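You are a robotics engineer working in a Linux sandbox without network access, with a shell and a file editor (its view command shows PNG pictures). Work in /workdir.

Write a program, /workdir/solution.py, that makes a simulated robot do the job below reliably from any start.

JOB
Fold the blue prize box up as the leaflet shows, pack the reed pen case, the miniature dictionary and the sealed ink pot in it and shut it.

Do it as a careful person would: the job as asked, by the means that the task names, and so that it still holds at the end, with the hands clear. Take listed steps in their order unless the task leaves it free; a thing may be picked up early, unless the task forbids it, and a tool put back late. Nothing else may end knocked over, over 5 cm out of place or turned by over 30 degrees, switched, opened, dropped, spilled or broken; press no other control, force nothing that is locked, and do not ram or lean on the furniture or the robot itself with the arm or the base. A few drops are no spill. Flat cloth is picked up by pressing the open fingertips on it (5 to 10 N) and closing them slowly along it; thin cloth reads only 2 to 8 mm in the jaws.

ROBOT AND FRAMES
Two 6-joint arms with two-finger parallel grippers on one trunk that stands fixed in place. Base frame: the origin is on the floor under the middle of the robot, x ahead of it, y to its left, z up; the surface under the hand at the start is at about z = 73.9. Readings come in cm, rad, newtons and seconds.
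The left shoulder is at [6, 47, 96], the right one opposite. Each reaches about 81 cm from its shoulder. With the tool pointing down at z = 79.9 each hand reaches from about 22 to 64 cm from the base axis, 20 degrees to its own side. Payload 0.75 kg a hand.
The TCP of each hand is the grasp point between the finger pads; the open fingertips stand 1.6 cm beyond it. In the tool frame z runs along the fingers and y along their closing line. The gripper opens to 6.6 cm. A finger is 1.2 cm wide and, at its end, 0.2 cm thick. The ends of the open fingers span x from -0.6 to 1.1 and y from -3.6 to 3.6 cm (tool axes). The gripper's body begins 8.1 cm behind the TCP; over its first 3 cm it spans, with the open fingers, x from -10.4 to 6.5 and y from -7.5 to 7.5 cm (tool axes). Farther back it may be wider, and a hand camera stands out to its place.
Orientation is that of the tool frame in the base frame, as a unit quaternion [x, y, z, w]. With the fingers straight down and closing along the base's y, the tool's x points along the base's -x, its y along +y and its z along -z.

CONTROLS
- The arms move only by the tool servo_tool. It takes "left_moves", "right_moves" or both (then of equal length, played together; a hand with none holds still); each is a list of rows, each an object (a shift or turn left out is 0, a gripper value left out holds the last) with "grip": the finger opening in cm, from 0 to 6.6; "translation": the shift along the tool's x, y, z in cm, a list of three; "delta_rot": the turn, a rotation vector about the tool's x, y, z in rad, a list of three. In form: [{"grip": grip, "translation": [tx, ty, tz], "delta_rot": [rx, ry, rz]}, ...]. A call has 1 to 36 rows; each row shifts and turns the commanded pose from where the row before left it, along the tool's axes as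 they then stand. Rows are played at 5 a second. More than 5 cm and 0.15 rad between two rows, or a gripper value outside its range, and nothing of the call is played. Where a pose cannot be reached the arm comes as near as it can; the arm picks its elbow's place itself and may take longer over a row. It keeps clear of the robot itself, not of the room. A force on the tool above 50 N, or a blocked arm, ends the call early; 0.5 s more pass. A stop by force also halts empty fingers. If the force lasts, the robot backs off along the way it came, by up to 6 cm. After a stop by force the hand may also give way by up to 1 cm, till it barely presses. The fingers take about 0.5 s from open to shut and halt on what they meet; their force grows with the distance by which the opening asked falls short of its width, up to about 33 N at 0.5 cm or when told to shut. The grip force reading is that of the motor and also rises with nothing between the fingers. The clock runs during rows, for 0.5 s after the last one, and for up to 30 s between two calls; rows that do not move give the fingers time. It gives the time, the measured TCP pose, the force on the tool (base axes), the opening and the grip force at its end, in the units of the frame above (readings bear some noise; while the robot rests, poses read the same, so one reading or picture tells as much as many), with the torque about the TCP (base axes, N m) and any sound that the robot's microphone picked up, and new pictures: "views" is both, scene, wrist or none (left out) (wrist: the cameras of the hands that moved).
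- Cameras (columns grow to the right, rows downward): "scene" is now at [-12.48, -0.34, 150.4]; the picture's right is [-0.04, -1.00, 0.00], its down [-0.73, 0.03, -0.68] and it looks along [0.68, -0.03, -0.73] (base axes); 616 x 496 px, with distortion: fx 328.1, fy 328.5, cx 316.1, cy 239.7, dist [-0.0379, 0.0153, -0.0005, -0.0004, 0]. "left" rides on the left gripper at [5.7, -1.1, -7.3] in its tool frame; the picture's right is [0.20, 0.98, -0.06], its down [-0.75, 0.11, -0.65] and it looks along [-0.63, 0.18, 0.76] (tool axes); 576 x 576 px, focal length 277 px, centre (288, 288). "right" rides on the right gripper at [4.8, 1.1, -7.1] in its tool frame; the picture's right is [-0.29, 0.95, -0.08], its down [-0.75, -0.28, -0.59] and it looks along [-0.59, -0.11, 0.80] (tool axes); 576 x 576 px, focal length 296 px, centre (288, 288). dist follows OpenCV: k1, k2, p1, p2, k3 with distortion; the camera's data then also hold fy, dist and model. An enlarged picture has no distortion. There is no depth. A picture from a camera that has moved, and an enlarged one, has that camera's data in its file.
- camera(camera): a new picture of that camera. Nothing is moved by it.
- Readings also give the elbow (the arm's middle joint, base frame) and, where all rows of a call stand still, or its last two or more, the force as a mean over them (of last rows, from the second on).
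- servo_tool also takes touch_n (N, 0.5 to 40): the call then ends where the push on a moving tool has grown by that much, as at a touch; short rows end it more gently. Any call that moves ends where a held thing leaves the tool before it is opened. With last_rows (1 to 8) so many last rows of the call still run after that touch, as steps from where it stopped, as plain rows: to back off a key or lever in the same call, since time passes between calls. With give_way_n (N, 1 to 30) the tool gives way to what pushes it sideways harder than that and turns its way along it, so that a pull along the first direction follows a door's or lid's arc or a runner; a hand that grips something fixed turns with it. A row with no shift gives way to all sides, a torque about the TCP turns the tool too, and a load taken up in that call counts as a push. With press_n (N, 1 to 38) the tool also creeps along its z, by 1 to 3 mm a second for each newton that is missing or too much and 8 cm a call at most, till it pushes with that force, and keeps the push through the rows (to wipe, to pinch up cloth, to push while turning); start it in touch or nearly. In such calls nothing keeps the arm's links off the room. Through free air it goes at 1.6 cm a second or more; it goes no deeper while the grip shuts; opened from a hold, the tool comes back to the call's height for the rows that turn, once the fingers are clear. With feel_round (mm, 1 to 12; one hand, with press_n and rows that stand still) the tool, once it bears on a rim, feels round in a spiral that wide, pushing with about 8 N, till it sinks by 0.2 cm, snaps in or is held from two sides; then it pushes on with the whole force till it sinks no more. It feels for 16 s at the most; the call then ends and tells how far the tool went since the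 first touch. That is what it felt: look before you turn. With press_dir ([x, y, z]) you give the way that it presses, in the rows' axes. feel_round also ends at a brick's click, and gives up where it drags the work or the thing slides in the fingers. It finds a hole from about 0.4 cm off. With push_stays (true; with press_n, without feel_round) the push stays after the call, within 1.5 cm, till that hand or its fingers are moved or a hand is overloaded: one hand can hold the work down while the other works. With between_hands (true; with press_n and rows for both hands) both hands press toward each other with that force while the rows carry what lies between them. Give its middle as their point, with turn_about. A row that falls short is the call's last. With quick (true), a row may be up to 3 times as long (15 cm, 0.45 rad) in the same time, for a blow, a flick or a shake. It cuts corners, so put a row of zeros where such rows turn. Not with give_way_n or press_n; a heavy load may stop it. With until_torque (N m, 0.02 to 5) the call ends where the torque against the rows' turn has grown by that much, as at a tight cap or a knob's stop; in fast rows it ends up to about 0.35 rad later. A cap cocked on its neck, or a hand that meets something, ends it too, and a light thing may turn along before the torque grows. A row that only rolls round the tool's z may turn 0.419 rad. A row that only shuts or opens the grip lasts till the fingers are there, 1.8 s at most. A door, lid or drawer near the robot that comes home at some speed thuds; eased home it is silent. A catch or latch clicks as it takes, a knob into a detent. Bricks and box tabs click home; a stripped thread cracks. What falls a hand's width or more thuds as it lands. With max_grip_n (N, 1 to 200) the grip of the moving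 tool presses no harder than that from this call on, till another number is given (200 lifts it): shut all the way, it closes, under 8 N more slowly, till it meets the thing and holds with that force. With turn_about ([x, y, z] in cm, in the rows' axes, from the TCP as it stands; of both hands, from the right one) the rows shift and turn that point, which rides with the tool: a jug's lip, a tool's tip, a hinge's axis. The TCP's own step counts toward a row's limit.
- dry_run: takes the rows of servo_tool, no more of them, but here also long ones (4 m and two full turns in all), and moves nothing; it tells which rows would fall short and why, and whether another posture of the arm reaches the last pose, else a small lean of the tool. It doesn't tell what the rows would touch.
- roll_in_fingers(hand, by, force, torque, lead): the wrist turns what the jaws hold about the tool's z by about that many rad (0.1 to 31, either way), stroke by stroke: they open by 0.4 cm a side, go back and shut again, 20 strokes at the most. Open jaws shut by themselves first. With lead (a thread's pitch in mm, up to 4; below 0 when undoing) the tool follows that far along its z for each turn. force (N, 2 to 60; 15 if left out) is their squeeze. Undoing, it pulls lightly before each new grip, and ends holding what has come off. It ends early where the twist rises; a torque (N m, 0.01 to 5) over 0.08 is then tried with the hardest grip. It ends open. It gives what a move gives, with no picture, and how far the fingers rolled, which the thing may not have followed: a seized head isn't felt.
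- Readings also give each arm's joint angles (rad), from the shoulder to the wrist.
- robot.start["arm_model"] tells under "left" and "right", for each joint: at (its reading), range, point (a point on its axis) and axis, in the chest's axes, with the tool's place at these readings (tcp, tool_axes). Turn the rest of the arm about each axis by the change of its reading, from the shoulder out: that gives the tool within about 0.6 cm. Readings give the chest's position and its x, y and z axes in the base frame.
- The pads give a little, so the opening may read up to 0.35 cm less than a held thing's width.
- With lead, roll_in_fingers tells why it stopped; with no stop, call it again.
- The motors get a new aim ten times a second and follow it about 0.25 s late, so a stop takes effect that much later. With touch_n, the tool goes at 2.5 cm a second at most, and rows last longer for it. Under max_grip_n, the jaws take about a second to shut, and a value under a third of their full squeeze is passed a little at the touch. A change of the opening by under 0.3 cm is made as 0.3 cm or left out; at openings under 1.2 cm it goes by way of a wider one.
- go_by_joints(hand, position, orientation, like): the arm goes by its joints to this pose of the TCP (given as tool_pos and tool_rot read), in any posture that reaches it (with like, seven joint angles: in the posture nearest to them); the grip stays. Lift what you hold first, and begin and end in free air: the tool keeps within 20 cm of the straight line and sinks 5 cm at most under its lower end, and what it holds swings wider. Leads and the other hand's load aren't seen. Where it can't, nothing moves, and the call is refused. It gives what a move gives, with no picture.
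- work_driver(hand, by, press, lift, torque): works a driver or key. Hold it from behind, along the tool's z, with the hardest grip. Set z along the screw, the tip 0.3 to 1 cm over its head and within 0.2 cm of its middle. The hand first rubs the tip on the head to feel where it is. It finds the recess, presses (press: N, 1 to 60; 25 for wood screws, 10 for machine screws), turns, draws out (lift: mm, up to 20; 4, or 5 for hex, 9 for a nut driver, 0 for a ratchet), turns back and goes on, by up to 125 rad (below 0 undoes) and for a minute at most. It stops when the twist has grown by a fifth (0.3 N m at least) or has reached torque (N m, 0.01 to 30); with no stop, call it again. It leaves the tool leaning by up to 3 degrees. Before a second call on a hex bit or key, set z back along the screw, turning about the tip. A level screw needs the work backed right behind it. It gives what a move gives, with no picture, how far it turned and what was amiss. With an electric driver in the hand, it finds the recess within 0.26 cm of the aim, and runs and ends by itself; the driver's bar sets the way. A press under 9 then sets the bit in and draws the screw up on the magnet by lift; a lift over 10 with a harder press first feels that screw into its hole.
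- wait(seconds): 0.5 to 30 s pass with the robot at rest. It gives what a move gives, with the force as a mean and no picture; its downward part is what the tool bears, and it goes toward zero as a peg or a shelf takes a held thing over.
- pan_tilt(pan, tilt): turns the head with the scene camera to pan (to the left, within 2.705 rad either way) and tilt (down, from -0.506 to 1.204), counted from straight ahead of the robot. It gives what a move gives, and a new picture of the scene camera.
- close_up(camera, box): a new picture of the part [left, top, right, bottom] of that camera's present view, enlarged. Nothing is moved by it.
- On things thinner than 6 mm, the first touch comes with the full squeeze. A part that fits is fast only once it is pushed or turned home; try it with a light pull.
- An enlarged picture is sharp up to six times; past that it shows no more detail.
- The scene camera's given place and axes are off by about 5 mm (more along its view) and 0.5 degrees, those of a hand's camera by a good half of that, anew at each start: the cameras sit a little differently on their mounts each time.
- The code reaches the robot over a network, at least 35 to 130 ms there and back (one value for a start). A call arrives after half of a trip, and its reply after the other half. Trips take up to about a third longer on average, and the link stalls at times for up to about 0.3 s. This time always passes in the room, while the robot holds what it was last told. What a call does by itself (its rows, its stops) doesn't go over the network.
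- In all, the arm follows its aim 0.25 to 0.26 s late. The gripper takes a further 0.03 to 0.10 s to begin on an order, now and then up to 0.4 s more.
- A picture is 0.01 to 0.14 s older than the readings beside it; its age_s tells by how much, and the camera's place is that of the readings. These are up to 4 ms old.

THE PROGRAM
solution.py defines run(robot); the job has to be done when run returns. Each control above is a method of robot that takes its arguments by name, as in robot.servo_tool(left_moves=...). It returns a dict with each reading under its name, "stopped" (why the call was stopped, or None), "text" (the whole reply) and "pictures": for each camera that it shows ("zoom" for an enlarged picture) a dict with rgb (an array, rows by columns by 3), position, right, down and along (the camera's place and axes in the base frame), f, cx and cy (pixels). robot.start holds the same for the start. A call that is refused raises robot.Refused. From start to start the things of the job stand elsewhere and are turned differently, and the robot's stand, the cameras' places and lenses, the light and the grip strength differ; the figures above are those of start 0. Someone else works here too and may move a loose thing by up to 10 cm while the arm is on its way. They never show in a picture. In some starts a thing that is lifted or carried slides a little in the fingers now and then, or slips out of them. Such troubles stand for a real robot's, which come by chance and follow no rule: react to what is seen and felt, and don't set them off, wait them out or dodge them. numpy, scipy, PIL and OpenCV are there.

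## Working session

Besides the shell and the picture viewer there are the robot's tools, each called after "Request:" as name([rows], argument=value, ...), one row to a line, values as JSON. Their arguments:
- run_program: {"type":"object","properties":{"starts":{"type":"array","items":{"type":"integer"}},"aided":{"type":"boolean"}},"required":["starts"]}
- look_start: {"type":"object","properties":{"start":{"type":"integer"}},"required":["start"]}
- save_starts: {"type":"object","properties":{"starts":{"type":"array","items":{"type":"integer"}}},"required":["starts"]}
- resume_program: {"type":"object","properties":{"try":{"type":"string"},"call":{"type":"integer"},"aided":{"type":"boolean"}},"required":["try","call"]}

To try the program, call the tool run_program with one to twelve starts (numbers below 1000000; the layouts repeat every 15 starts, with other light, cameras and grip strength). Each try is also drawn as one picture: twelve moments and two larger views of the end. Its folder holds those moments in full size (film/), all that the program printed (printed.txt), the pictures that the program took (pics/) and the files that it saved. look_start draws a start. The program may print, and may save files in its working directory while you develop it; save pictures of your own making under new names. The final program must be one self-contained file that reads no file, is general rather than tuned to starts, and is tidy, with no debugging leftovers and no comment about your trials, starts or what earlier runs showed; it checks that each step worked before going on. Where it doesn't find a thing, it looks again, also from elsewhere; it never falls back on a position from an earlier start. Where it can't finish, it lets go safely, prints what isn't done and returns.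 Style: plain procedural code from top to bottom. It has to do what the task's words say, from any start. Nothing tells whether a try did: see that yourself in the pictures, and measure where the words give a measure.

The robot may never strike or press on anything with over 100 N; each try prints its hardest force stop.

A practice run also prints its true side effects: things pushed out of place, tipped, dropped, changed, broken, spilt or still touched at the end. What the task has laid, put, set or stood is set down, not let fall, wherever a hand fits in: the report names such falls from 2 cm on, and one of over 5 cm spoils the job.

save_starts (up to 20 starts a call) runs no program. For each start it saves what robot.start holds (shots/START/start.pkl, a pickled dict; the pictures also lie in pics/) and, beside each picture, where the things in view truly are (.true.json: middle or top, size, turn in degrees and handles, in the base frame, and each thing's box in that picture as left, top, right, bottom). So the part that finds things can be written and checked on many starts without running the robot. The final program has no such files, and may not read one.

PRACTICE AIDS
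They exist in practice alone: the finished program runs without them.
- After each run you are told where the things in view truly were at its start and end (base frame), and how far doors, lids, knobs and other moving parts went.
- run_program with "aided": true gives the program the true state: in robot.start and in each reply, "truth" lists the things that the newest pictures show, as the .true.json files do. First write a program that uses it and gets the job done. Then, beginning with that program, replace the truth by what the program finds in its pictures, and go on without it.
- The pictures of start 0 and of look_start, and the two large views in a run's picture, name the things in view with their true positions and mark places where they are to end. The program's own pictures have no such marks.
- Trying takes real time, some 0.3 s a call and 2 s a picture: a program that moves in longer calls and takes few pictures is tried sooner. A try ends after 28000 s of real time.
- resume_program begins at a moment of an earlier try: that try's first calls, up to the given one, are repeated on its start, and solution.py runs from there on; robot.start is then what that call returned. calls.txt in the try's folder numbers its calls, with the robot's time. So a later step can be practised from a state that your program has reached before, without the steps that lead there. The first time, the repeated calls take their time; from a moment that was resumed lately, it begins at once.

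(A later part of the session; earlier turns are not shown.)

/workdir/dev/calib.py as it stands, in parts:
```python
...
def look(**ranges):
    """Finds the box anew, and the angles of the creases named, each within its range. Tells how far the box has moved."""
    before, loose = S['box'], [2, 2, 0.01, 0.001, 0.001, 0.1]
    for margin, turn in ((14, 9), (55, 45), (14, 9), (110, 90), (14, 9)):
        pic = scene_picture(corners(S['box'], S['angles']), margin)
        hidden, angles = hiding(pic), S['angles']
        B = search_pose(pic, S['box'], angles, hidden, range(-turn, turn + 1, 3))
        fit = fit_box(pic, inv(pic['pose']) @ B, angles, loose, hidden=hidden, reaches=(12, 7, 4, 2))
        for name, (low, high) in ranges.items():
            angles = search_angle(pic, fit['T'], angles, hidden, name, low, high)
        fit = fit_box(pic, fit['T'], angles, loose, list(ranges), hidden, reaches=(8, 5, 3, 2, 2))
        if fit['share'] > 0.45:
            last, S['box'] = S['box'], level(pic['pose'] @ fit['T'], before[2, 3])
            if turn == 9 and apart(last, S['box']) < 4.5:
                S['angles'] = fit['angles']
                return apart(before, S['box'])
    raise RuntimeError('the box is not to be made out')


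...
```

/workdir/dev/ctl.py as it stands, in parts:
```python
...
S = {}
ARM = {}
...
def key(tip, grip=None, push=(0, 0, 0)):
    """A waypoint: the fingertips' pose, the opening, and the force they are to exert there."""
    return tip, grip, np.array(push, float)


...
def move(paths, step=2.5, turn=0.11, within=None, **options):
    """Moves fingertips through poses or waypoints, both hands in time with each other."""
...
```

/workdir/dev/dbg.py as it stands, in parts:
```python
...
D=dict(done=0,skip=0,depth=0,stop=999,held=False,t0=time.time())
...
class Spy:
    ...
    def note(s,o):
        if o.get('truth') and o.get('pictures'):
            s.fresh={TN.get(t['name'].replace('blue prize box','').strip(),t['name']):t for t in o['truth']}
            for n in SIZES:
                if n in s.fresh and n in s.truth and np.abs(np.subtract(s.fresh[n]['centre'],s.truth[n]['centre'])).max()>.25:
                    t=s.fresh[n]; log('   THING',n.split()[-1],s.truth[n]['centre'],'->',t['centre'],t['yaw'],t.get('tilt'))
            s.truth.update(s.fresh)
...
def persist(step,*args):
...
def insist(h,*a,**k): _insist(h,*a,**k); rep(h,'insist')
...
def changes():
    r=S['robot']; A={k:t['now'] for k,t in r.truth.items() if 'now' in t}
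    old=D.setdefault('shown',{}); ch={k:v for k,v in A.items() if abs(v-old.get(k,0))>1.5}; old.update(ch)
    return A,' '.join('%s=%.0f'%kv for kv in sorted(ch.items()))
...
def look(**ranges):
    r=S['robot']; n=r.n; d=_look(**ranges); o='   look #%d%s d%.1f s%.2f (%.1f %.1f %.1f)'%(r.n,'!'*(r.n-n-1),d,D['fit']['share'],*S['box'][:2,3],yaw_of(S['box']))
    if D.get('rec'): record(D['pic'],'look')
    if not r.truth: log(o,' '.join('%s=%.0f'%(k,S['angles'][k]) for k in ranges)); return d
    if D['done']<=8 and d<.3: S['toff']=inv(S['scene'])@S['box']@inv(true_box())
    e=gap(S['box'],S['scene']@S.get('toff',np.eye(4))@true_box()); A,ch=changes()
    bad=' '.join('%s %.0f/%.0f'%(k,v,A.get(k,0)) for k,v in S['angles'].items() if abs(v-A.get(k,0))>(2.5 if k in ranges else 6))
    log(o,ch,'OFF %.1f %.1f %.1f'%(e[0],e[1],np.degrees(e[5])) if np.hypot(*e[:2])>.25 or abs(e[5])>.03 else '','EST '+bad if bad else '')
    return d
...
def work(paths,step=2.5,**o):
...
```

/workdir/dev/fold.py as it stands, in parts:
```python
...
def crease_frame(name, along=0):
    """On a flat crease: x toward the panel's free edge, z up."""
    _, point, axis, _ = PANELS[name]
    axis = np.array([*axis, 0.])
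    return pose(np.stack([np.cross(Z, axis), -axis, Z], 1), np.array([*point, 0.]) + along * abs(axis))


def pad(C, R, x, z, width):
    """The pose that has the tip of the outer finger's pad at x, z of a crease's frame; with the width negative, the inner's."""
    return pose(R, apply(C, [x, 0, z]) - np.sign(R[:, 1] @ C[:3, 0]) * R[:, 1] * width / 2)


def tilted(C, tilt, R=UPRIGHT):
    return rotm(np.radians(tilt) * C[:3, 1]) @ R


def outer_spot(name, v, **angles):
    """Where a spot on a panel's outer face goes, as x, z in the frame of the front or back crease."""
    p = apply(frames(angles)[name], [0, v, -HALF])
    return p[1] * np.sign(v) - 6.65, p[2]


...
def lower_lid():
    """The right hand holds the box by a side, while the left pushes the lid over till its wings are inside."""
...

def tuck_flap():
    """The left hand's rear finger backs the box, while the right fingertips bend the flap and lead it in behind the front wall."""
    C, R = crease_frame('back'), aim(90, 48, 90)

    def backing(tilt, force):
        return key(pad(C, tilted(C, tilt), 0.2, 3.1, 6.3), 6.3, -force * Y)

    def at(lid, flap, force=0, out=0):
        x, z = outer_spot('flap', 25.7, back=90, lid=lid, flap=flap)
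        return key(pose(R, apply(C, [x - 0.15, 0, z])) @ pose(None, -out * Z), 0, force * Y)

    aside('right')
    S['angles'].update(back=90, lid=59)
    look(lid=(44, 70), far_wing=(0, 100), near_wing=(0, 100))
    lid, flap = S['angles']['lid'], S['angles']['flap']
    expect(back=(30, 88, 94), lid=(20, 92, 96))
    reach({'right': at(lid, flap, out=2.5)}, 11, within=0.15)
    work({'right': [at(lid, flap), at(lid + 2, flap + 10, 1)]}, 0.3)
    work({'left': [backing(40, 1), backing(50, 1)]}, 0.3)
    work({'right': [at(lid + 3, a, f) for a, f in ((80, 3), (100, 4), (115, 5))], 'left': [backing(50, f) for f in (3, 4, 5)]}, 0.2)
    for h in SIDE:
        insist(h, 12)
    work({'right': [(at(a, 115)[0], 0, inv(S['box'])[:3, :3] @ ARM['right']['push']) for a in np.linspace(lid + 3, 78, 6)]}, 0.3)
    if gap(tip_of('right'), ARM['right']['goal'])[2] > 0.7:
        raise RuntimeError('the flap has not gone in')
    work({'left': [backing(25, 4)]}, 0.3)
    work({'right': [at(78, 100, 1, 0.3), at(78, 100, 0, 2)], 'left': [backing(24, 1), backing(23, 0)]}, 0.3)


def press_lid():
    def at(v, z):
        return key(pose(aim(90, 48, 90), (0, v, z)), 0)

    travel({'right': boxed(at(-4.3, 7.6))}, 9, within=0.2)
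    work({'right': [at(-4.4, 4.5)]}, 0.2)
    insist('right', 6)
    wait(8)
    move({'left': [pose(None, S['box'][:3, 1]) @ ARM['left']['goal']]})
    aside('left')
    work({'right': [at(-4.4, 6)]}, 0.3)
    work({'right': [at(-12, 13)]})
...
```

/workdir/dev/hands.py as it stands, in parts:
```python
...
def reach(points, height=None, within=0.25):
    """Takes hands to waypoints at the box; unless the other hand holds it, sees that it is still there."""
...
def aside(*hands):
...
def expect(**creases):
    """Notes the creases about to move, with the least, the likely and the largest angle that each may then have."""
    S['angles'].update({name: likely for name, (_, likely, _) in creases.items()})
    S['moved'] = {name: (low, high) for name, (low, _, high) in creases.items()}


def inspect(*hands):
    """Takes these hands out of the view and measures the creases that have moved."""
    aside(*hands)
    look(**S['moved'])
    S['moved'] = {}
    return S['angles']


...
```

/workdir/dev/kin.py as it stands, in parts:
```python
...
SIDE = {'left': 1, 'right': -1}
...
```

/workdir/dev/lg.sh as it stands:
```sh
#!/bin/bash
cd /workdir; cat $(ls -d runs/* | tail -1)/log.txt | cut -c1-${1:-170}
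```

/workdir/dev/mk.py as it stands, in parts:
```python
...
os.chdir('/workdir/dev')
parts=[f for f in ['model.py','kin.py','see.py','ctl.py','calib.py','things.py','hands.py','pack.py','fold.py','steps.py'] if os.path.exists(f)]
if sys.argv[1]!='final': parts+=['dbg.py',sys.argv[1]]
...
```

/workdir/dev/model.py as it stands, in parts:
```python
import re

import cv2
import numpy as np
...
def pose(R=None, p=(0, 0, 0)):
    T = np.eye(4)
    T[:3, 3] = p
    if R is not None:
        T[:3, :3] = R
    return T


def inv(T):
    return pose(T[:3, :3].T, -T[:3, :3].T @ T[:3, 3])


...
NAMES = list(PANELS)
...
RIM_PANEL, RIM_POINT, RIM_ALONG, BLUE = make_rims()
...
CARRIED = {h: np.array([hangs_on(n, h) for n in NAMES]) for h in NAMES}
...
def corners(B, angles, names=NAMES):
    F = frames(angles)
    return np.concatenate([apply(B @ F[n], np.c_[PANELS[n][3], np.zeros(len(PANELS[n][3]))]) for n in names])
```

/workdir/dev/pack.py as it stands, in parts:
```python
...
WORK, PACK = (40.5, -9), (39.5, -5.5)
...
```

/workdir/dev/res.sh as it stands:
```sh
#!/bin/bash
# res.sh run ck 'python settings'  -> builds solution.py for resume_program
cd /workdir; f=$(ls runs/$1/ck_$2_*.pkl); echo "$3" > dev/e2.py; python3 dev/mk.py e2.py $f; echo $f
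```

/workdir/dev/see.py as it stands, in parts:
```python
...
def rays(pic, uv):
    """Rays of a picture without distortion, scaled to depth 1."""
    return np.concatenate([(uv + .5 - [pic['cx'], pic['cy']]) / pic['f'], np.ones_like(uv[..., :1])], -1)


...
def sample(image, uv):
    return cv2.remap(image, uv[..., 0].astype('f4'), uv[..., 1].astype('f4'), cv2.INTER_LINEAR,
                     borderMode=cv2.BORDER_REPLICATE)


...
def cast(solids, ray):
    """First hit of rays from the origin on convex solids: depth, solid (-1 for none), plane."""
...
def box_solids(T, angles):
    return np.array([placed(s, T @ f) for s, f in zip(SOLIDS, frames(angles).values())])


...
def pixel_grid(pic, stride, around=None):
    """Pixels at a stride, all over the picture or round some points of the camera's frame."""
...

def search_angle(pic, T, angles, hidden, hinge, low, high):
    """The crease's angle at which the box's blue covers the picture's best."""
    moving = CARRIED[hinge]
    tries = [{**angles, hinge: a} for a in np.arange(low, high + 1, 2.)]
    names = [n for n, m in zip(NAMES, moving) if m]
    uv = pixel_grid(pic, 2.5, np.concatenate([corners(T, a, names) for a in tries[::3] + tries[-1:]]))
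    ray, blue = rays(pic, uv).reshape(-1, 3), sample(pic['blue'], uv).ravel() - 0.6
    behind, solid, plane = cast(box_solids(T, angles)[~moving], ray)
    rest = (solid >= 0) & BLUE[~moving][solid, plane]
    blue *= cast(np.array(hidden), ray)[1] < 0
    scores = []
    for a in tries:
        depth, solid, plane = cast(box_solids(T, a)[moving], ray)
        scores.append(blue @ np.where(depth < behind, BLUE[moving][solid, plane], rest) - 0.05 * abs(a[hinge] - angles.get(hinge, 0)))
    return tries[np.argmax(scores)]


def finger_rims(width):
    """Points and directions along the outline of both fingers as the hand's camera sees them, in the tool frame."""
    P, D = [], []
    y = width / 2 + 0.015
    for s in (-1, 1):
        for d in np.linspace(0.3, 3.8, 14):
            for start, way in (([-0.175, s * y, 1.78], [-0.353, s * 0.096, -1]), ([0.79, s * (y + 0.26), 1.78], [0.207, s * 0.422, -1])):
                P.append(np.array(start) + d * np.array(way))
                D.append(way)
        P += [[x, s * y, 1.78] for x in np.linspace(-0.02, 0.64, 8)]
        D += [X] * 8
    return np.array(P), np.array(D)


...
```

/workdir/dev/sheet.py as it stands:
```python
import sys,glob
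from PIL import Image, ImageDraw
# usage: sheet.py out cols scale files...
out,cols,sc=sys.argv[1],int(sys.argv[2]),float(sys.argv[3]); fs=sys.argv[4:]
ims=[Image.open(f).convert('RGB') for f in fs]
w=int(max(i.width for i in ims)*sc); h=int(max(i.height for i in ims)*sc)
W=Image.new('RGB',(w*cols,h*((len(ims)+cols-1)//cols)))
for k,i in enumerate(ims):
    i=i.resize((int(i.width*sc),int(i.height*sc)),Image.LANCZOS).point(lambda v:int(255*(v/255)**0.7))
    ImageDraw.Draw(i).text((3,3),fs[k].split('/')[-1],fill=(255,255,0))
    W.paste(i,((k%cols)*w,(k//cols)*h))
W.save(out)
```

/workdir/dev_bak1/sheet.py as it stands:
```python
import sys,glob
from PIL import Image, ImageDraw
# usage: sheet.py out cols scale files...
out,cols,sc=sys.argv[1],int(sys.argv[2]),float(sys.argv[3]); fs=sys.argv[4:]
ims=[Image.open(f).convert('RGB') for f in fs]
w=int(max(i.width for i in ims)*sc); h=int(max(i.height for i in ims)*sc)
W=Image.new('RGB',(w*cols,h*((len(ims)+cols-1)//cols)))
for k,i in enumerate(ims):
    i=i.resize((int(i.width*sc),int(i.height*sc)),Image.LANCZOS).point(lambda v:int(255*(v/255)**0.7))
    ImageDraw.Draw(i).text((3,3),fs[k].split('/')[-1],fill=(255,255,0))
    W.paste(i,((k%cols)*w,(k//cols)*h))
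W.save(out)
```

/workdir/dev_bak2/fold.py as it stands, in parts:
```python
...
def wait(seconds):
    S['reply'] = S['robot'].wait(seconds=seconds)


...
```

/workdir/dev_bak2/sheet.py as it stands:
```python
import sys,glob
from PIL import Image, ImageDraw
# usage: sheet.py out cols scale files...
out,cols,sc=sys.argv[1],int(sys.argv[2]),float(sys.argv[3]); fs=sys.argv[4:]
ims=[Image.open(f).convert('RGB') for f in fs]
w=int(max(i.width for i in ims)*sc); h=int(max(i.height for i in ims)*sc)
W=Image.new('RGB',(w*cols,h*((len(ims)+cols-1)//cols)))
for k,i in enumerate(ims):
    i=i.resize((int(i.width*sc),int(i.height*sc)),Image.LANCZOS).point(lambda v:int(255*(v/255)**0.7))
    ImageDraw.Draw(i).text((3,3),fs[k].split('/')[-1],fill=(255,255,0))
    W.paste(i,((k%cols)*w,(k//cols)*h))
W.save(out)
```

View /workdir/runs/049_start0/film.png

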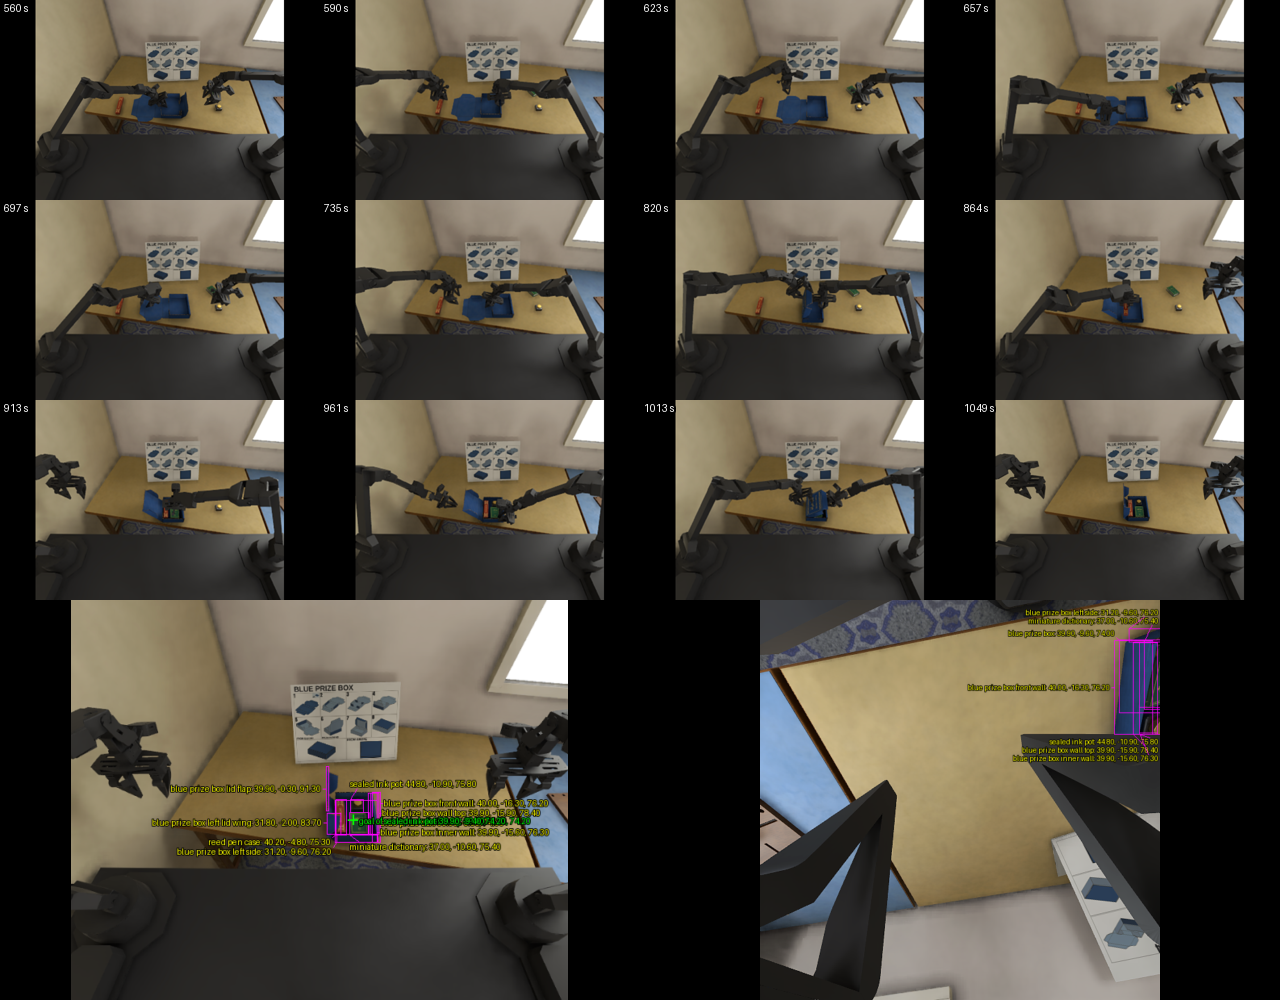

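```bash
cd /workdir/dev && python3 - <<'E'
import re
s=open('fold.py').read()
i=s.index('def tuck_flap():')
s=s[:i]+'''def tuck_flap():
    """The left hand backs the box. One finger of the right bends the flap, and the other leads the lid down."""
    C = crease_frame('back')

    def at(lid, flap, slack=0):
        low = outer_spot('flap', 25.45, back=89, lid=lid, flap=flap)
        x, z = outer_spot('lid', 21, back=89, lid=lid - slack) - low
        return key(pad(C, tilted(C, -np.degrees(np.arctan2(z, x))), *low, -np.hypot(x, z)), np.hypot(x, z))

    aside('right')
    S['angles'].update(back=89, lid=59)
    look(lid=(44, 70), far_wing=(0, 100), near_wing=(0, 100))
    lid, flap = S['angles']['lid'], S['angles']['flap']
    reach({'right': at(lid - 6, flap, 8)}, 13, within=0.15)
    expect(back=(30, 89, 94), lid=(0, lid + 4, 96), flap=(-20, 100, 100))
    work({'right': [at(lid, flap, 8), at(lid + 2, 80, 4), at(lid + 4, 100, 2)]}, 0.3)
    look(lid=(lid - 4, lid + 12))
    work({'right': [at(lid + 6, 110, 1)]}, 0.2, within=0.2)
    work({'right': [at(a, 110) for a in np.linspace(lid + 8, 78, 5)]}, 0.3)
    S['angles'].update(lid=78, flap=95)


def on_lid(lid):
    C = crease_frame('back')
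    return key(pad(C, tilted(C, -8), *outer_spot('lid', 21, back=89, lid=lid), 5.5), 5.5)


def shut_lid():
    inspect(*SIDE)
    persist(slide_box, PACK)
    if S['angles']['back'] + S['angles']['lid'] < 164:
        lower_lid()
        tuck_flap()
    else:
        reach({'right': on_lid(70)})
    expect(back=(30, 87, 94), lid=(0, 94, 98), flap=(-20, 86, 100), far_wing=(-10, 90, 100), near_wing=(-10, 90, 100))
    work({'right': [on_lid(78), on_lid(85), on_lid(92)]}, 0.25)
    insist('right', 5, 0.3)
    wait(8)
    work({'left': [pose(None, Y) @ inv(S['box']) @ ARM['left']['goal']]})
    aside('left')
    work({'right': [on_lid(84)]}, 0.3)
    rest()
    wait(3)
    angles = inspect()
    return angles['back'] + angles['lid'] > 176 and min(angles[name] for name in ('back', 'flap', 'far_wing', 'near_wing')) > 60


'''
s=s.replace("    return p[1] * np.sign(v) - 6.65, p[2]\n","    return np.array([p[1] * np.sign(v) - 6.65, p[2]])\n")
open('fold.py','w').write(s)

s=open('see.py').read()
a=s.index('def search_angle'); b=s.index('def finger_rims')
s=s[:a]+'''def search_angles(pic, T, angles, hidden, ranges):
    """The angles, each within its range, at which the box's blue covers the picture's best."""
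    moving, coarse = np.any([CARRIED[name] for name in ranges], 0), len(ranges)
    grid = product(*(np.arange(low, high + 1, 3. * coarse - 1) for low, high in ranges.values()))
    tries = [{**angles, **dict(zip(ranges, values))} for values in grid]
    names = [n for n, m in zip(NAMES, moving) if m]
    uv = pixel_grid(pic, 2.5 * coarse, np.concatenate([corners(T, a, names) for a in tries[::3] + tries[-1:]]))
    ray, blue = rays(pic, uv).reshape(-1, 3), sample(pic['blue'], uv).ravel() - 0.6
    behind, solid, plane = cast(box_solids(T, angles)[~moving], ray)
    rest = (solid >= 0) & BLUE[~moving][solid, plane]
    blue *= cast(np.array(hidden), ray)[1] < 0
    scores = []
    for a in tries:
        depth, solid, plane = cast(box_solids(T, a)[moving], ray)
        change = sum(abs(a[name] - angles[name]) for name in ranges)
        scores.append(blue @ np.where(depth < behind, BLUE[moving][solid, plane], rest) - 0.05 * change)
    return tries[np.argmax(scores)]


'''+s[b:]
open('see.py','w').write(s)
s=open('calib.py').read()
s=s.replace("""        for name, (low, high) in ranges.items():
            angles = search_angle(pic, fit['T'], angles, hidden, name, low, high)
""","""        for names in [('back', 'lid')] + [[name] for name in ranges]:
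            if set(names) <= set(ranges):
                angles = search_angles(pic, fit['T'], angles, hidden, {name: ranges[name] for name in names})
""")
open('calib.py','w').write(s)
s=open('model.py').read()
s=s.replace("import re\n","import re\nfrom itertools import product\n",1)
open('model.py','w').write(s)
E
cd .. && dev/res.sh 049_start0 28 "D.update(rec=True,held=True,maxfail=1,chunk={29:3})"
```

```text
runs/049_start0/ck_28_482.pkl
```

Request:
resume_program(try="049_start0", call=482, aided=true)

```text
start 0: the program ran to its end; ended at 1037 s after 63 calls; force stops 0; side effects: none; picture: runs/050_start0/film.png
truly, at the start (base frame, cm): blue prize box middle [42.5, -12.3, 74.0], turned 2.0 degrees; reed pen case middle [42.8, 24.4, 75.0], turned -2.0 degrees; blue prize box inside top [42.5, -12.2, 74.2], turned 2.0 degrees; miniature dictionary middle [56.5, -37.8, 75.1], turned -62.0 degrees; sealed ink pot middle [36.2, -35.0, 75.5], turned -133.0 degrees; blue prize box inner wall middle [43.0, -26.1, 74.0], turned to 0.0 degrees (shut 90.0, open 0.0); blue prize box wall top middle [42.9, -23.6, 74.0], turned to -0.0 degrees (shut 90.0, open 0.0); blue prize box left front ear middle [32.0, -21.7, 74.0], turned to -0.0 degrees (shut 90.0, open 0.0); blue prize box front wall middle [42.8, -21.2, 74.0], turned to -0.0 degrees (shut 90.0, open 0.0); blue prize box left lid wing middle [32.1, 4.7, 74.0], turned to 0.0 degrees (shut 90.0, open 0.0); blue prize box lid middle [41.9, 4.8, 74.0], turned to -0.0 degrees (shut 90.0, open 0.0); blue prize box left back ear middle [31.4, -3.9, 74.0], turned to 0.0 degrees (shut 90.0, open 0.0); blue prize box back wall middle [42.2, -3.5, 74.0], turned to -0.0 degrees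 (shut 90.0, open 0.0); blue prize box left side middle [31.7, -12.7, 74.0], turned to 0.0 degrees (shut 90.0, open 0.0); blue prize box lid flap middle [41.7, 12.6, 74.0], turned to 0.0 degrees (shut 90.0, open 0.0); blue prize box right front ear middle [53.6, -21.0, 74.0], turned to -0.0 degrees (shut 90.0, open 0.0)
truly, at the end (base frame, cm): blue prize box middle [39.3, -8.3, 74.0], turned 0.0 degrees; reed pen case middle [39.6, -3.5, 75.3], turned 0.0 degrees; blue prize box inside top [39.3, -8.1, 74.2], turned 0.0 degrees; miniature dictionary middle [35.7, -9.3, 75.4], turned -92.0 degrees; sealed ink pot middle [44.1, -9.6, 75.8], turned -179.0 degrees; blue prize box wall top middle [39.3, -14.6, 78.4], turned to 82.9 degrees (shut 90.0, open 0.0); blue prize box left front ear middle [33.3, -14.6, 76.2], turned to 89.5 degrees (shut 90.0, open 0.0); blue prize box front wall middle [39.3, -14.9, 76.2], turned to 89.4 degrees (shut 90.0, open 0.0); blue prize box inner wall middle [39.3, -14.2, 76.3], turned to 96.0 degrees (shut 90.0, open 0.0); blue prize box right front ear middle [45.3, -14.6, 76.2], turned to 89.5 degrees (shut 90.0, open 0.0); blue prize box left side middle [30.6, -8.2, 76.2], turned to 89.3 degrees (shut 90.0, open 0.0); blue prize box lid flap middle [39.3, -2.4, 90.3], turned to 49.9 degrees (shut 90.0, open 0.0)
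truly, parts that move: blue prize box inner wall turns from 90 (shut) to 0 (open) degrees: 0 at the start, 0 to 123.3 on the way, 96 at the end; blue prize box wall top turns from 90 (shut) to 0 (open) degrees: -0 at the start, -0 to 87 on the way, 82.9 at the end; blue prize box left front ear turns from 90 (shut) to 0 (open) degrees: -0 at the start, -0 to 97 on the way, 89.5 at the end; blue prize box front wall turns from 90 (shut) to 0 (open) degrees: -0 at the start, -0 to 91.3 on the way, 89.4 at the end; blue prize box left lid wing turns from 90 (shut) to 0 (open) degrees: 0 at the start, 0 to 160.2 on the way, 92.9 at the end; blue prize box lid turns from 90 (shut) to 0 (open) degrees: -0 at the start, -0 to 86.4 on the way, 83.5 at the end; blue prize box left back ear turns from 90 (shut) to 0 (open) degrees: 0 at the start, 0 to 90.1 on the way, 89.5 at the end; blue prize box back wall turns from 90 (shut) to 0 (open) degrees: -0 at the start, -0.6 to 90.6 on the way, 89.2 at the end
failed shut_lid  544
```

```bash
cd /workdir && dev/lg.sh | grep -v THING | tail -n +22; ls runs/050_start0/pics | grep png | tr '\n' ' '
```

```text
   row 6/7 #506 lid=40 [39.1, -6.5] -2.0 
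    right goal [-8.7  -8.74 11.19] at [-8.97 -8.53 10.82] push [0. 0. 0.] F [3.7, 4.6, -3.4] w 2.48 0.1
   row 7/7 #508  [39.1, -6.5] -2.0 
    left goal [-0.    4.44  4.98] at [0.46 4.23 5.37] push [ 0.  0. -2.] F [-3.4, 5.2, 5.0] w 6.41 1.4
   row 2/2 #510 lid=57 [39.1, -6.5] -2.0 
   look #512 d0.3 s0.60 (39.9 -6.0 -1.0)   EST top 90/82 inner 90/97
    right goal [ 0.   -3.42  8.76] at [-0.04 -3.65  8.45] push [0. 0. 0.] F [6.0, 2.1, -0.1] w 3.46 0.9
   row 3/3 #519 back=87 flap=87 lid=70 [39.2, -6.5] -1.0 
   look #520 d0.3 s0.56 (40.0 -5.9 -0.1)   EST top 90/82 inner 90/97 flap 100/87
    right goal [ 0.   -3.43  8.28] at [-0.08 -3.5   8.19] push [0. 0. 0.] F [-4.5, -9.3, 1.9] w 2.99 1.6
   row 1/1 #526 back=84 flap=104 lid=73 [39.3, -6.6] -1.0 
    right goal [-0.   -3.89  6.83] at [-0.11 -4.    6.55] push [0. 0. 0.] F [0.7, -3.4, 4.0] w 2.74 1.4
   row 3/5 #528 lid=80 [39.3, -6.5] -1.0 
    right goal [ 0.   -4.09  5.79] at [-0.04 -4.17  5.43] push [0. 0. 0.] F [2.8, -2.8, 2.8] w 2.74 1.3
   row 5/5 #530 back=86 lid=85 [39.3, -6.5] -1.0 
    right goal [ 0.   -6.05  3.89] at [ 0.36 -5.57  5.07] push [0. 0. 0.] F [-1.4, -2.0, 20.6] w 5.62 0.4
   row 3/3 #532 flap=49 [39.5, -7.9] -1.0 
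   insist right goal [ 0.   -6.05  3.89] at [ 0.36 -5.64  5.02] push [ 0.7  0.5 -4.9] F [-1.4, -0.1, 26.2] w 5.62 0.2
   held #535 back=89 flap=46 [39.5, -7.9] 0.0 
    left goal [-0.18  5.44  4.98] at [-0.04  5.15  4.22] push [0. 0. 0.] F [6.4, -5.8, -4.4] w 6.34 0.1
   row 1/1 #537  [39.5, -7.9] 0.0 
    right goal [-0.   -5.96  5.29] at [ 0.2  -6.19  4.93] push [0. 0. 0.] F [-0.1, -1.1, -2.6] w 5.4 0.6
   row 1/1 #540 lid=84 [39.3, -8.2] 0.0 
   held #543 flap=50 [39.3, -8.3] 0.0 
   look #544 d1.9 s0.53 (40.2 -7.7 0.6)   EST top 90/83 back 56/89 lid 41/84 flap 103/50 far_wing 90/94 near_wing 86/93
   FAILED shut_lid 
   failed #545  [39.3, -8.3] 0.0 
537_zoom.png 538_zoom.png 539_zoom.png 541_zoom.png 547_zoom.png 548_zoom.png 550_zoom.png 552_zoom.png 554_zoom.png 556_zoom.png 558_zoom.png 560_zoom.png 562_zoom.png 564_zoom.png 566_zoom.png 568_zoom.png 575_zoom.png 576_zoom.png 582_zoom.png 584_zoom.png 586_zoom.png 589_zoom.png 592_zoom.png 594_zoom.png 597_zoom.png 600_zoom.png 601_zoom.png 602_zoom.png 
```

```bash
cd /workdir && P=runs/050_start0/pics; python3 dev/sheet.py view/a.png 3 0.7 $P/568_zoom.png $P/576_zoom.png $P/582_zoom.png $P/586_zoom.png $P/589_zoom.png $P/602_zoom.png; python3 -c "
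from PIL import Image; print(Image.open('view/a.png').size)"
```

```text
(1293, 700)
```

View /workdir/view/a.png

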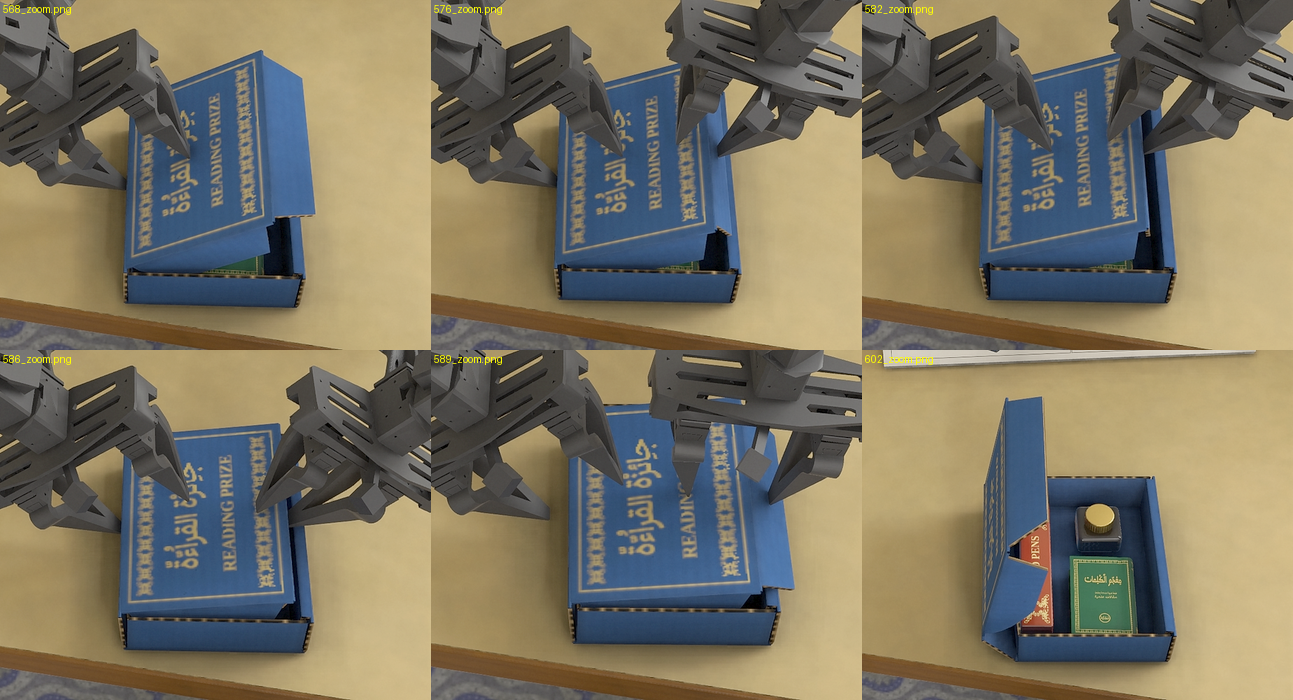

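```bash
cd /workdir/dev && python3 - <<'E'
s=open('fold.py').read()
i=s.index('def tuck_flap():')
s=s[:i]+'''def astride(*stations):
    """Waypoints through stations, each the place of the lower fingertip and the angle at which the upper one holds the lid."""
    C, way = crease_frame('back'), []
    pairs = [np.r_[low, outer_spot('lid', 21, back=89, lid=lid) - low] for low, lid in stations]
    for a, b in zip(pairs[:1] + pairs, pairs):
        for x, z, across, up in np.linspace(a, b, 2 + int(abs(b - a).max() / 0.3))[1:]:
            width = np.hypot(across, up)
            way.append(key(pad(C, tilted(C, -np.degrees(np.arctan2(up, across))), x, z, -width), width))
    return way


def tuck_flap():
    """The left hand backs the box. One finger of the right bends the flap, and the other leads the lid down."""
    def at(lid, flap, slack=0):
        return outer_spot('flap', 25.45, back=89, lid=lid, flap=flap), lid - slack

    aside('right')
    S['angles'].update(back=89, lid=59)
    look(lid=(44, 70), far_wing=(0, 100), near_wing=(0, 100))
    lid, flap = S['angles']['lid'], S['angles']['flap']
    reach({'right': astride(at(lid - 6, flap, 8))[0]}, 13, within=0.15)
    expect(back=(30, 87, 94), lid=(0, lid + 10, 96), flap=(-20, 90, 100))
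    work({'right': astride(at(lid, flap, 8), at(lid + 2, 80, 4), at(lid + 4, 100, 2))}, 0.4)
    look(lid=(lid - 4, lid + 20))
    work({'right': astride(at(lid + 6, 113))}, 0.2, within=0.2)
    work({'right': astride(at(lid + 6, 113), at(77, 113), ((-12.85, 5.6), 81), ((-14.6, 5.3), 84))}, 0.4)


def shut_lid():
    def on_lid(lid):
        return (-15.4, 19.7 - 0.175 * lid), lid

    inspect(*SIDE)
    persist(slide_box, PACK)
    if S['angles']['back'] + S['angles']['lid'] < 164:
        lower_lid()
        tuck_flap()
    else:
        reach({'right': astride(on_lid(70))[0]})
    expect(back=(30, 87, 94), lid=(0, 94, 98), flap=(-20, 86, 100), far_wing=(-10, 90, 100), near_wing=(-10, 90, 100))
    work({'right': astride(on_lid(85), on_lid(92))}, 0.3)
    insist('right', 5, 0.3)
    wait(8)
    work({'left': [pose(None, Y + Z) @ inv(S['box']) @ ARM['left']['goal']]})
    aside('left')
    work({'right': astride(on_lid(84))}, 0.3)
    rest()
    wait(3)
    angles = inspect()
    return angles['back'] + angles['lid'] > 176 and min(angles[name] for name in ('back', 'flap', 'far_wing', 'near_wing')) > 60


'''
open('fold.py','w').write(s)
s=open('dbg.py').read()
s=s.replace("""A={k:t['now'] for k,t in r.truth.items() if 'now' in t}""","""A={k:t['now'] for k,t in r.truth.items() if 'now' in t}; D['stale']=set(A)-set(r.fresh)""")
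s=s.replace("""if abs(v-A.get(k,0))>(2.5 if k in ranges else 6))""","""if abs(v-A.get(k,0))>(2.5 if k in ranges else 9 if k in('top','inner') else 6) and (k not in D['stale'] or k in ranges))""")
s=s.replace("""'%s %.0f/%.0f'%(k,v,A.get(k,0))""","""'%s %.0f/%.0f%s'%(k,v,A.get(k,0),'?'*(k in D['stale']))""")
s=s.replace("""max()>.25:""","""max()>.25 and D['done']<29:""")
open('dbg.py','w').write(s)
E
cd .. && dev/res.sh 049_start0 28 "D.update(rec=True,held=True,maxfail=1,chunk={29:7})"
```

```text
runs/049_start0/ck_28_482.pkl
```

Request:
resume_program(try="049_start0", call=482, aided=true)

```text
start 0: the program ran to its end; ended at 1031 s after 54 calls; force stops 0; side effects: none; picture: runs/051_start0/film.png
truly, at the start (base frame, cm): blue prize box middle [42.5, -12.3, 74.0], turned 2.0 degrees; reed pen case middle [42.8, 24.4, 75.0], turned -2.0 degrees; blue prize box inside top [42.5, -12.2, 74.2], turned 2.0 degrees; miniature dictionary middle [56.5, -37.8, 75.1], turned -62.0 degrees; sealed ink pot middle [36.2, -35.0, 75.5], turned -133.0 degrees; blue prize box inner wall middle [43.0, -26.1, 74.0], turned to 0.0 degrees (shut 90.0, open 0.0); blue prize box wall top middle [42.9, -23.6, 74.0], turned to -0.0 degrees (shut 90.0, open 0.0); blue prize box left front ear middle [32.0, -21.7, 74.0], turned to -0.0 degrees (shut 90.0, open 0.0); blue prize box front wall middle [42.8, -21.2, 74.0], turned to -0.0 degrees (shut 90.0, open 0.0); blue prize box left lid wing middle [32.1, 4.7, 74.0], turned to 0.0 degrees (shut 90.0, open 0.0); blue prize box lid middle [41.9, 4.8, 74.0], turned to -0.0 degrees (shut 90.0, open 0.0); blue prize box left back ear middle [31.4, -3.9, 74.0], turned to 0.0 degrees (shut 90.0, open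 0.0); blue prize box back wall middle [42.2, -3.5, 74.0], turned to -0.0 degrees (shut 90.0, open 0.0); blue prize box left side middle [31.7, -12.7, 74.0], turned to 0.0 degrees (shut 90.0, open 0.0); blue prize box lid flap middle [41.7, 12.6, 74.0], turned to 0.0 degrees (shut 90.0, open 0.0); blue prize box right front ear middle [53.6, -21.0, 74.0], turned to -0.0 degrees (shut 90.0, open 0.0)
truly, at the end (base frame, cm): blue prize box middle [39.4, -7.2, 74.0], turned 1.0 degrees; blue prize box inside top [39.4, -7.0, 74.2], turned 1.0 degrees; blue prize box wall top middle [39.5, -13.5, 78.4], turned to 82.2 degrees (shut 90.0, open 0.0); blue prize box left front ear middle [33.6, -13.6, 76.2], turned to 89.5 degrees (shut 90.0, open 0.0); blue prize box front wall middle [39.6, -13.8, 76.2], turned to 89.4 degrees (shut 90.0, open 0.0); blue prize box inner wall middle [39.5, -13.1, 76.3], turned to 96.7 degrees (shut 90.0, open 0.0); blue prize box lid flap middle [39.5, -12.7, 76.1], turned to 84.5 degrees (shut 90.0, open 0.0); blue prize box left side middle [30.7, -7.4, 76.2], turned to 89.6 degrees (shut 90.0, open 0.0); blue prize box left lid wing middle [31.3, -6.8, 76.4], turned to 93.0 degrees (shut 90.0, open 0.0); blue prize box lid middle [39.4, -6.5, 78.1], turned to 95.1 degrees (shut 90.0, open 0.0)
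truly, parts that move: blue prize box inner wall turns from 90 (shut) to 0 (open) degrees: 0 at the start, 0 to 96.7 on the way, 96.7 at the end; blue prize box wall top turns from 90 (shut) to 0 (open) degrees: -0 at the start, -0 to 82.2 on the way, 82.2 at the end; blue prize box left front ear turns from 90 (shut) to 0 (open) degrees: -0 at the start, -0 to 89.5 on the way, 89.5 at the end; blue prize box front wall turns from 90 (shut) to 0 (open) degrees: -0 at the start, -0 to 89.4 on the way, 89.4 at the end; blue prize box left lid wing turns from 90 (shut) to 0 (open) degrees: 0 at the start, 0 to 94 on the way, 93 at the end; blue prize box lid turns from 90 (shut) to 0 (open) degrees: -0 at the start, -0 to 95.1 on the way, 95.1 at the end; blue prize box left back ear turns from 90 (shut) to 0 (open) degrees: 0 at the start, 0 to 90.1 on the way, 89.4 at the end; blue prize box back wall turns from 90 (shut) to 0 (open) degrees: -0 at the start, -0 to 90.6 on the way, 87.3 at the end
The box is folded, packed and shut.
```

```bash
cd /workdir && dev/lg.sh | tail -n +16
```

```text
   row 7/7 #499  [39.3, -6.6] -1.0 
    left goal [0.   4.44 4.98] at [0.31 4.31 5.16] push [ 0.  0. -2.] F [-4.4, 4.8, 5.3] w 6.3 1.0
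   row 2/2 #501 lid=58 [39.3, -6.6] -1.0 
   look #503 d0.3 s0.57 (40.0 -6.1 -0.5)   
    right goal [ 0.   -3.52  9.12] at [-0.19 -3.44  8.97] push [0. 0. 0.] F [5.9, 4.6, -0.7] w 3.85 1.7
   row 7/9 #508 back=88 flap=74 lid=68 [39.3, -6.4] -1.0 
    right goal [-0.   -3.47  8.64] at [-0.09 -3.51  8.42] push [0. 0. 0.] F [5.9, 1.6, -0.3] w 3.31 1.0
   row 9/9 #510 back=85 flap=84 lid=72 [39.3, -6.4] -1.0 
   look #511 d0.3 s0.62 (40.1 -5.9 0.1)   
    right goal [ 0.   -3.46  8.07] at [-0.01 -3.45  8.09] push [0. 0. 0.] F [-0.9, -4.7, -2.5] w 2.74 0.5
   row 1/1 #515 flap=104 lid=74 [39.5, -6.4] 0.0 
    right goal [-0.   -3.87  6.5 ] at [-0.05 -3.83  6.08] push [0. 0. 0.] F [0.9, -3.5, 2.7] w 2.74 1.9
   row 7/20 #517 flap=109 lid=83 [39.5, -6.3] 0.0 
    right goal [-0.   -4.67  5.9 ] at [-0.03 -4.89  5.52] push [0. 0. 0.] F [-6.5, -5.0, 1.6] w 3.02 0.6
   row 14/20 #519 flap=91 lid=86 [39.5, -6.5] 0.0 
    right goal [ 0.   -5.59  5.49] at [ 0.21 -5.76  5.23] push [0. 0. 0.] F [-7.6, -5.5, 1.3] w 4.79 1.0
   row 20/20 #521 lid=88 [39.6, -6.9] 1.0 
    right goal [-0.   -6.04  3.94] at [-0.22 -5.8   3.71] push [0. 0. 0.] F [0.5, 0.8, 4.4] w 5.58 0.1
   row 6/6 #523 back=87 flap=84 lid=95 [39.4, -6.9] 1.0 
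   insist right goal [-0.   -6.04  3.94] at [ 0.12 -6.01  4.01] push [ 0.9 -1.2  3.1] F [-0.9, 0.8, -3.6] w 5.58 0.0
   held #527  [39.4, -7.2] 1.0 
    left goal [-0.27  5.48  5.98] at [-0.66  5.15  4.9 ] push [0. 0. 0.] F [5.6, -6.8, -4.3] w 6.26 0.2
   row 1/1 #529  [39.4, -7.2] 1.0 
    right goal [ 0.   -5.99  5.34] at [ 0.08 -6.37  5.  ] push [0. 0. 0.] F [1.2, 0.6, -3.9] w 5.58 0.0
   row 1/1 #532  [39.4, -7.2] 1.0 
   held #535  [39.4, -7.2] 1.0 
   look #536 d0.9 s0.72 (40.3 -6.6 2.0)   EST far_wing 90/94? near_wing 88/93
```

```bash
cd /workdir/dev && python3 - <<'E'
s=open('fold.py').read()
s=s.replace("outer_spot('flap', 25.45,","outer_spot('flap', 25.85,")
s=s.replace("at(lid + 2, 80, 4), at(lid + 4, 100, 2))}, 0.4)","at(61, 80, 4), at(63, 98, 2))}, 0.4)")
s=s.replace("lid=(0, lid + 10, 96)","lid=(0, 68, 96)").replace("look(lid=(lid - 4, lid + 20))","look(lid=(54, 80))")
s=s.replace("astride(at(lid + 6, 113))}","astride(at(65, 112))}")
s=s.replace("astride(at(lid + 6, 113), at(77, 113), ((-12.85, 5.6), 81), ((-14.6, 5.3), 84))","astride(at(65, 112), at(75, 112), at(75, 112, -4), ((-12.85, 5.6), 82), ((-14.6, 5.3), 84))")
s=s.replace("""    insist('right', 5, 0.3)
    wait(8)""","""    move({'right': [key(ARM['right']['goal'], push=-2 * Z)]})
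    wait(8)""")
open('fold.py','w').write(s)
E
cd .. && sed -n '/== 9 /,/== 11/p' runs/046_start0/log.txt | cut -c1-170;  dev/res.sh 046_start0 09 "D.update(held=True,maxfail=1,chunk={10:4},stop=10)"
```

```text
== 9 start_fold far #110 t161 real 116
   look #112 d0.0 s0.89 (41.3 -9.4 2.3)   
   look #117 d0.0 s0.90 (41.3 -9.4 2.3)   
   look #123 d2.1 s0.90 (39.3 -9.6 0.4) far=18  
== 10 start_fold near #123 t194 real 141
   look #125 d0.0 s0.97 (39.3 -9.6 0.4)   
   look #131 d0.0 s0.95 (39.3 -9.6 0.4)   
   look #137 d2.8 s0.85 (42.0 -9.1 0.2)   
   FAILED start_fold near
== 10 start_fold near #137 t226 real 163
   look #139 d0.0 s0.91 (42.0 -9.1 0.2)   
   look #143 d0.0 s0.94 (42.0 -9.1 0.2)   
   look #149 d3.1 s0.84 (45.2 -8.6 0.6)   
   FAILED start_fold near
== 10 start_fold near #149 t254 real 183
   look #151 d0.0 s0.90 (45.2 -8.6 0.6)   
   look #154 d0.0 s0.88 (45.2 -8.6 0.6)   
   look #157 d0.4 s0.87 (40.9 -9.1 -0.4)   
   look #159 d0.0 s0.97 (40.9 -9.1 -0.4)   
   look #164 d0.0 s0.93 (40.9 -9.1 -0.4)   
   look #170 d1.7 s0.84 (42.4 -8.3 -0.6)   EST near 16/0
== 11 fold_wall near #170 t300 real 217
runs/046_start0/ck_09_123.pkl
```

Request:
resume_program(try="046_start0", call=123, aided=true)

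```text
start 0: the program ran to its end; ended at 230 s after 29 calls; force stops 0; side effects: none; picture: runs/052_start0/film.png
truly, at the start (base frame, cm): blue prize box middle [42.5, -12.3, 74.0], turned 2.0 degrees; reed pen case middle [42.8, 24.4, 75.0], turned -2.0 degrees; blue prize box inside top [42.5, -12.2, 74.2], turned 2.0 degrees; miniature dictionary middle [56.5, -37.8, 75.1], turned -62.0 degrees; sealed ink pot middle [36.2, -35.0, 75.5], turned -133.0 degrees; blue prize box inner wall middle [43.0, -26.1, 74.0], turned to 0.0 degrees (shut 90.0, open 0.0); blue prize box wall top middle [42.9, -23.6, 74.0], turned to -0.0 degrees (shut 90.0, open 0.0); blue prize box left front ear middle [32.0, -21.7, 74.0], turned to -0.0 degrees (shut 90.0, open 0.0); blue prize box front wall middle [42.8, -21.2, 74.0], turned to -0.0 degrees (shut 90.0, open 0.0); blue prize box left lid wing middle [32.1, 4.7, 74.0], turned to 0.0 degrees (shut 90.0, open 0.0); blue prize box lid middle [41.9, 4.8, 74.0], turned to -0.0 degrees (shut 90.0, open 0.0); blue prize box left back ear middle [31.4, -3.9, 74.0], turned to 0.0 degrees (shut 90.0, open 0.0); blue prize box back wall middle [42.2, -3.5, 74.0], turned to -0.0 degrees (shut 90.0, open 0.0); blue prize box left side middle [31.7, -12.7, 74.0], turned to 0.0 degrees (shut 90.0, open 0.0); blue prize box lid flap middle [41.7, 12.6, 74.0], turned to 0.0 degrees (shut 90.0, open 0.0); blue prize box right front ear middle [53.6, -21.0, 74.0], turned to -0.0 degrees (shut 90.0, open 0.0)
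truly, at the end (base frame, cm): blue prize box middle [40.1, -9.5, 74.0], turned -2.0 degrees; reed pen case middle [43.0, 30.3, 75.0], turned 0.0 degrees; blue prize box inside top [40.1, -9.4, 74.2], turned -2.0 degrees; miniature dictionary middle [56.5, -37.8, 75.1], turned -62.0 degrees; sealed ink pot middle [40.7, -38.0, 75.5], turned -180.0 degrees; blue prize box inner wall middle [39.7, -23.3, 74.0], turned to -0.0 degrees (shut 90.0, open 0.0); blue prize box wall top middle [39.8, -20.9, 74.0], turned to -0.0 degrees (shut 90.0, open 0.0); blue prize box front wall middle [39.8, -18.4, 74.0], turned to 0.0 degrees (shut 90.0, open 0.0); blue prize box left front ear middle [29.1, -18.3, 74.6], turned to 0.0 degrees (shut 90.0, open 0.0); blue prize box right front ear middle [50.5, -18.9, 74.7], turned to 0.0 degrees (shut 90.0, open 0.0); blue prize box left side middle [29.4, -9.2, 74.6], turned to 16.9 degrees (shut 90.0, open 0.0); blue prize box right side middle [50.8, -9.9, 74.7], turned to 17.5 degrees (shut 90.0, open 0.0); blue prize box back wall middle [40.3, -0.7, 74.0], turned to -0.0 degrees (shut 90.0, open 0.0); blue prize box left back ear middle [29.6, -0.5, 74.6], turned to 0.0 degrees (shut 90.0, open 0.0); blue prize box right back ear middle [51.0, -1.1, 74.7], turned to 0.0 degrees (shut 90.0, open 0.0); blue prize box lid flap middle [40.8, 15.4, 74.0], turned to 0.0 degrees (shut 90.0, open 0.0)
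truly, parts that move: blue prize box inner wall turns from 90 (shut) to 0 (open) degrees: 0 at the start, 0 to 0 on the way, -0 at the end; blue prize box wall top turns from 90 (shut) to 0 (open) degrees: -0 at the start, -0 to -0 on the way, -0 at the end; blue prize box left front ear turns from 90 (shut) to 0 (open) degrees: -0 at the start, -0 to -0 on the way, 0 at the end; blue prize box front wall turns from 90 (shut) to 0 (open) degrees: -0 at the start, -0 to -0 on the way, 0 at the end; blue prize box left lid wing turns from 90 (shut) to 0 (open) degrees: 0 at the start, 0 to 0 on the way, 0 at the end; blue prize box lid turns from 90 (shut) to 0 (open) degrees: -0 at the start, -0 to -0 on the way, 0 at the end; blue prize box left back ear turns from 90 (shut) to 0 (open) degrees: 0 at the start, 0 to 0 on the way, 0 at the end; blue prize box back wall turns from 90 (shut) to 0 (open) degrees: -0 at the start, -0 to -0 on the way, -0 at the end
```

```bash
cd /workdir && dev/lg.sh; ls $(ls -d runs/* | tail -1)/pics | grep png | tr '\n' ' '
```

```text
== 10 start_fold near #123 t194 real 106
   look #125 d0.0 s0.96 (39.3 -9.6 0.4) far=18  
    right goal [-10.16  -4.     1.14] at [-10.16  -4.08   1.23] push [0. 0. 0.] F [3.6, 6.1, -4.3] w 6.59 0.2
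   row 1/1 #130  [38.4, -10.2] 0.0 
   look #131 d0.0 s0.95 (39.3 -9.6 0.4)   
    right goal [-9.96 -4.    0.13] at [-9.95 -4.02  0.07] push [ 0.  0. -1.] F [-3.1, -6.2, 1.4] w 5.62 0.0
   row 4/9 #133  [38.7, -10.0] 0.0 
    right goal [-9.97 -4.    0.09] at [-9.91 -4.22 -0.01] push [  0.   0. -18.] F [0.9, 3.4, 21.7] w 5.65 1.1
   row 8/9 #135  [38.7, -10.0] 0.0 
    right goal [-9.97 -4.    0.1 ] at [-9.97 -4.32  0.02] push [  0.   0. -24.] F [0.8, 3.3, 28.3] w 5.69 2.1
   row 9/9 #137  [38.7, -10.0] 0.0 
    right goal [-9.97 -4.    0.16] at [-10.    -4.35   0.06] push [  0.   0. -24.] F [-4.2, -6.9, 27.1] w 5.54 9.8
   row 4/19 #139  [38.6, -10.1] 0.0 
    right goal [-9.96 -4.    0.48] at [-9.97 -4.33  0.41] push [  0.   0. -24.] F [-6.6, -8.6, 24.8] w 5.47 9.6
   row 8/19 #141 near=11 [38.7, -10.1] 0.0 
    right goal [-9.88 -4.    0.93] at [-9.74 -4.08  0.84] push [  0.   0. -24.] F [-10.4, -9.8, 27.6] w 5.4 9.7
   row 12/19 #143 near=23 [38.9, -10.1] -1.0 
    right goal [-9.73 -4.    1.35] at [-9.27 -3.82  1.22] push [  0.   0. -24.] F [-10.4, -10.6, 30.7] w 5.29 9.9
   row 16/19 #145 near=34 [39.2, -9.8] -1.0 
    right goal [-9.57 -4.    1.65] at [-8.93 -3.67  1.49] push [  0.   0. -24.] F [-12.1, -10.6, 30.7] w 5.15 9.5
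   row 19/19 #147 near=43 [39.3, -9.7] -1.0 
    right goal [-10.04  -4.     4.91] at [-9.92 -3.79  4.9 ] push [0. 0. 0.] F [6.4, 5.9, -3.6] w 6.55 0.2
   row 1/1 #150 near=17 [40.1, -9.5] -2.0 
   look #152 d1.8 s0.85 (40.9 -9.0 -1.0)   
148_zoom.png 151_zoom.png 156_zoom.png 157_zoom.png 159_zoom.png 161_zoom.png 163_zoom.png 166_zoom.png 168_zoom.png 170_zoom.png 172_zoom.png 174_zoom.png 177_zoom.png 180_zoom.png 
```

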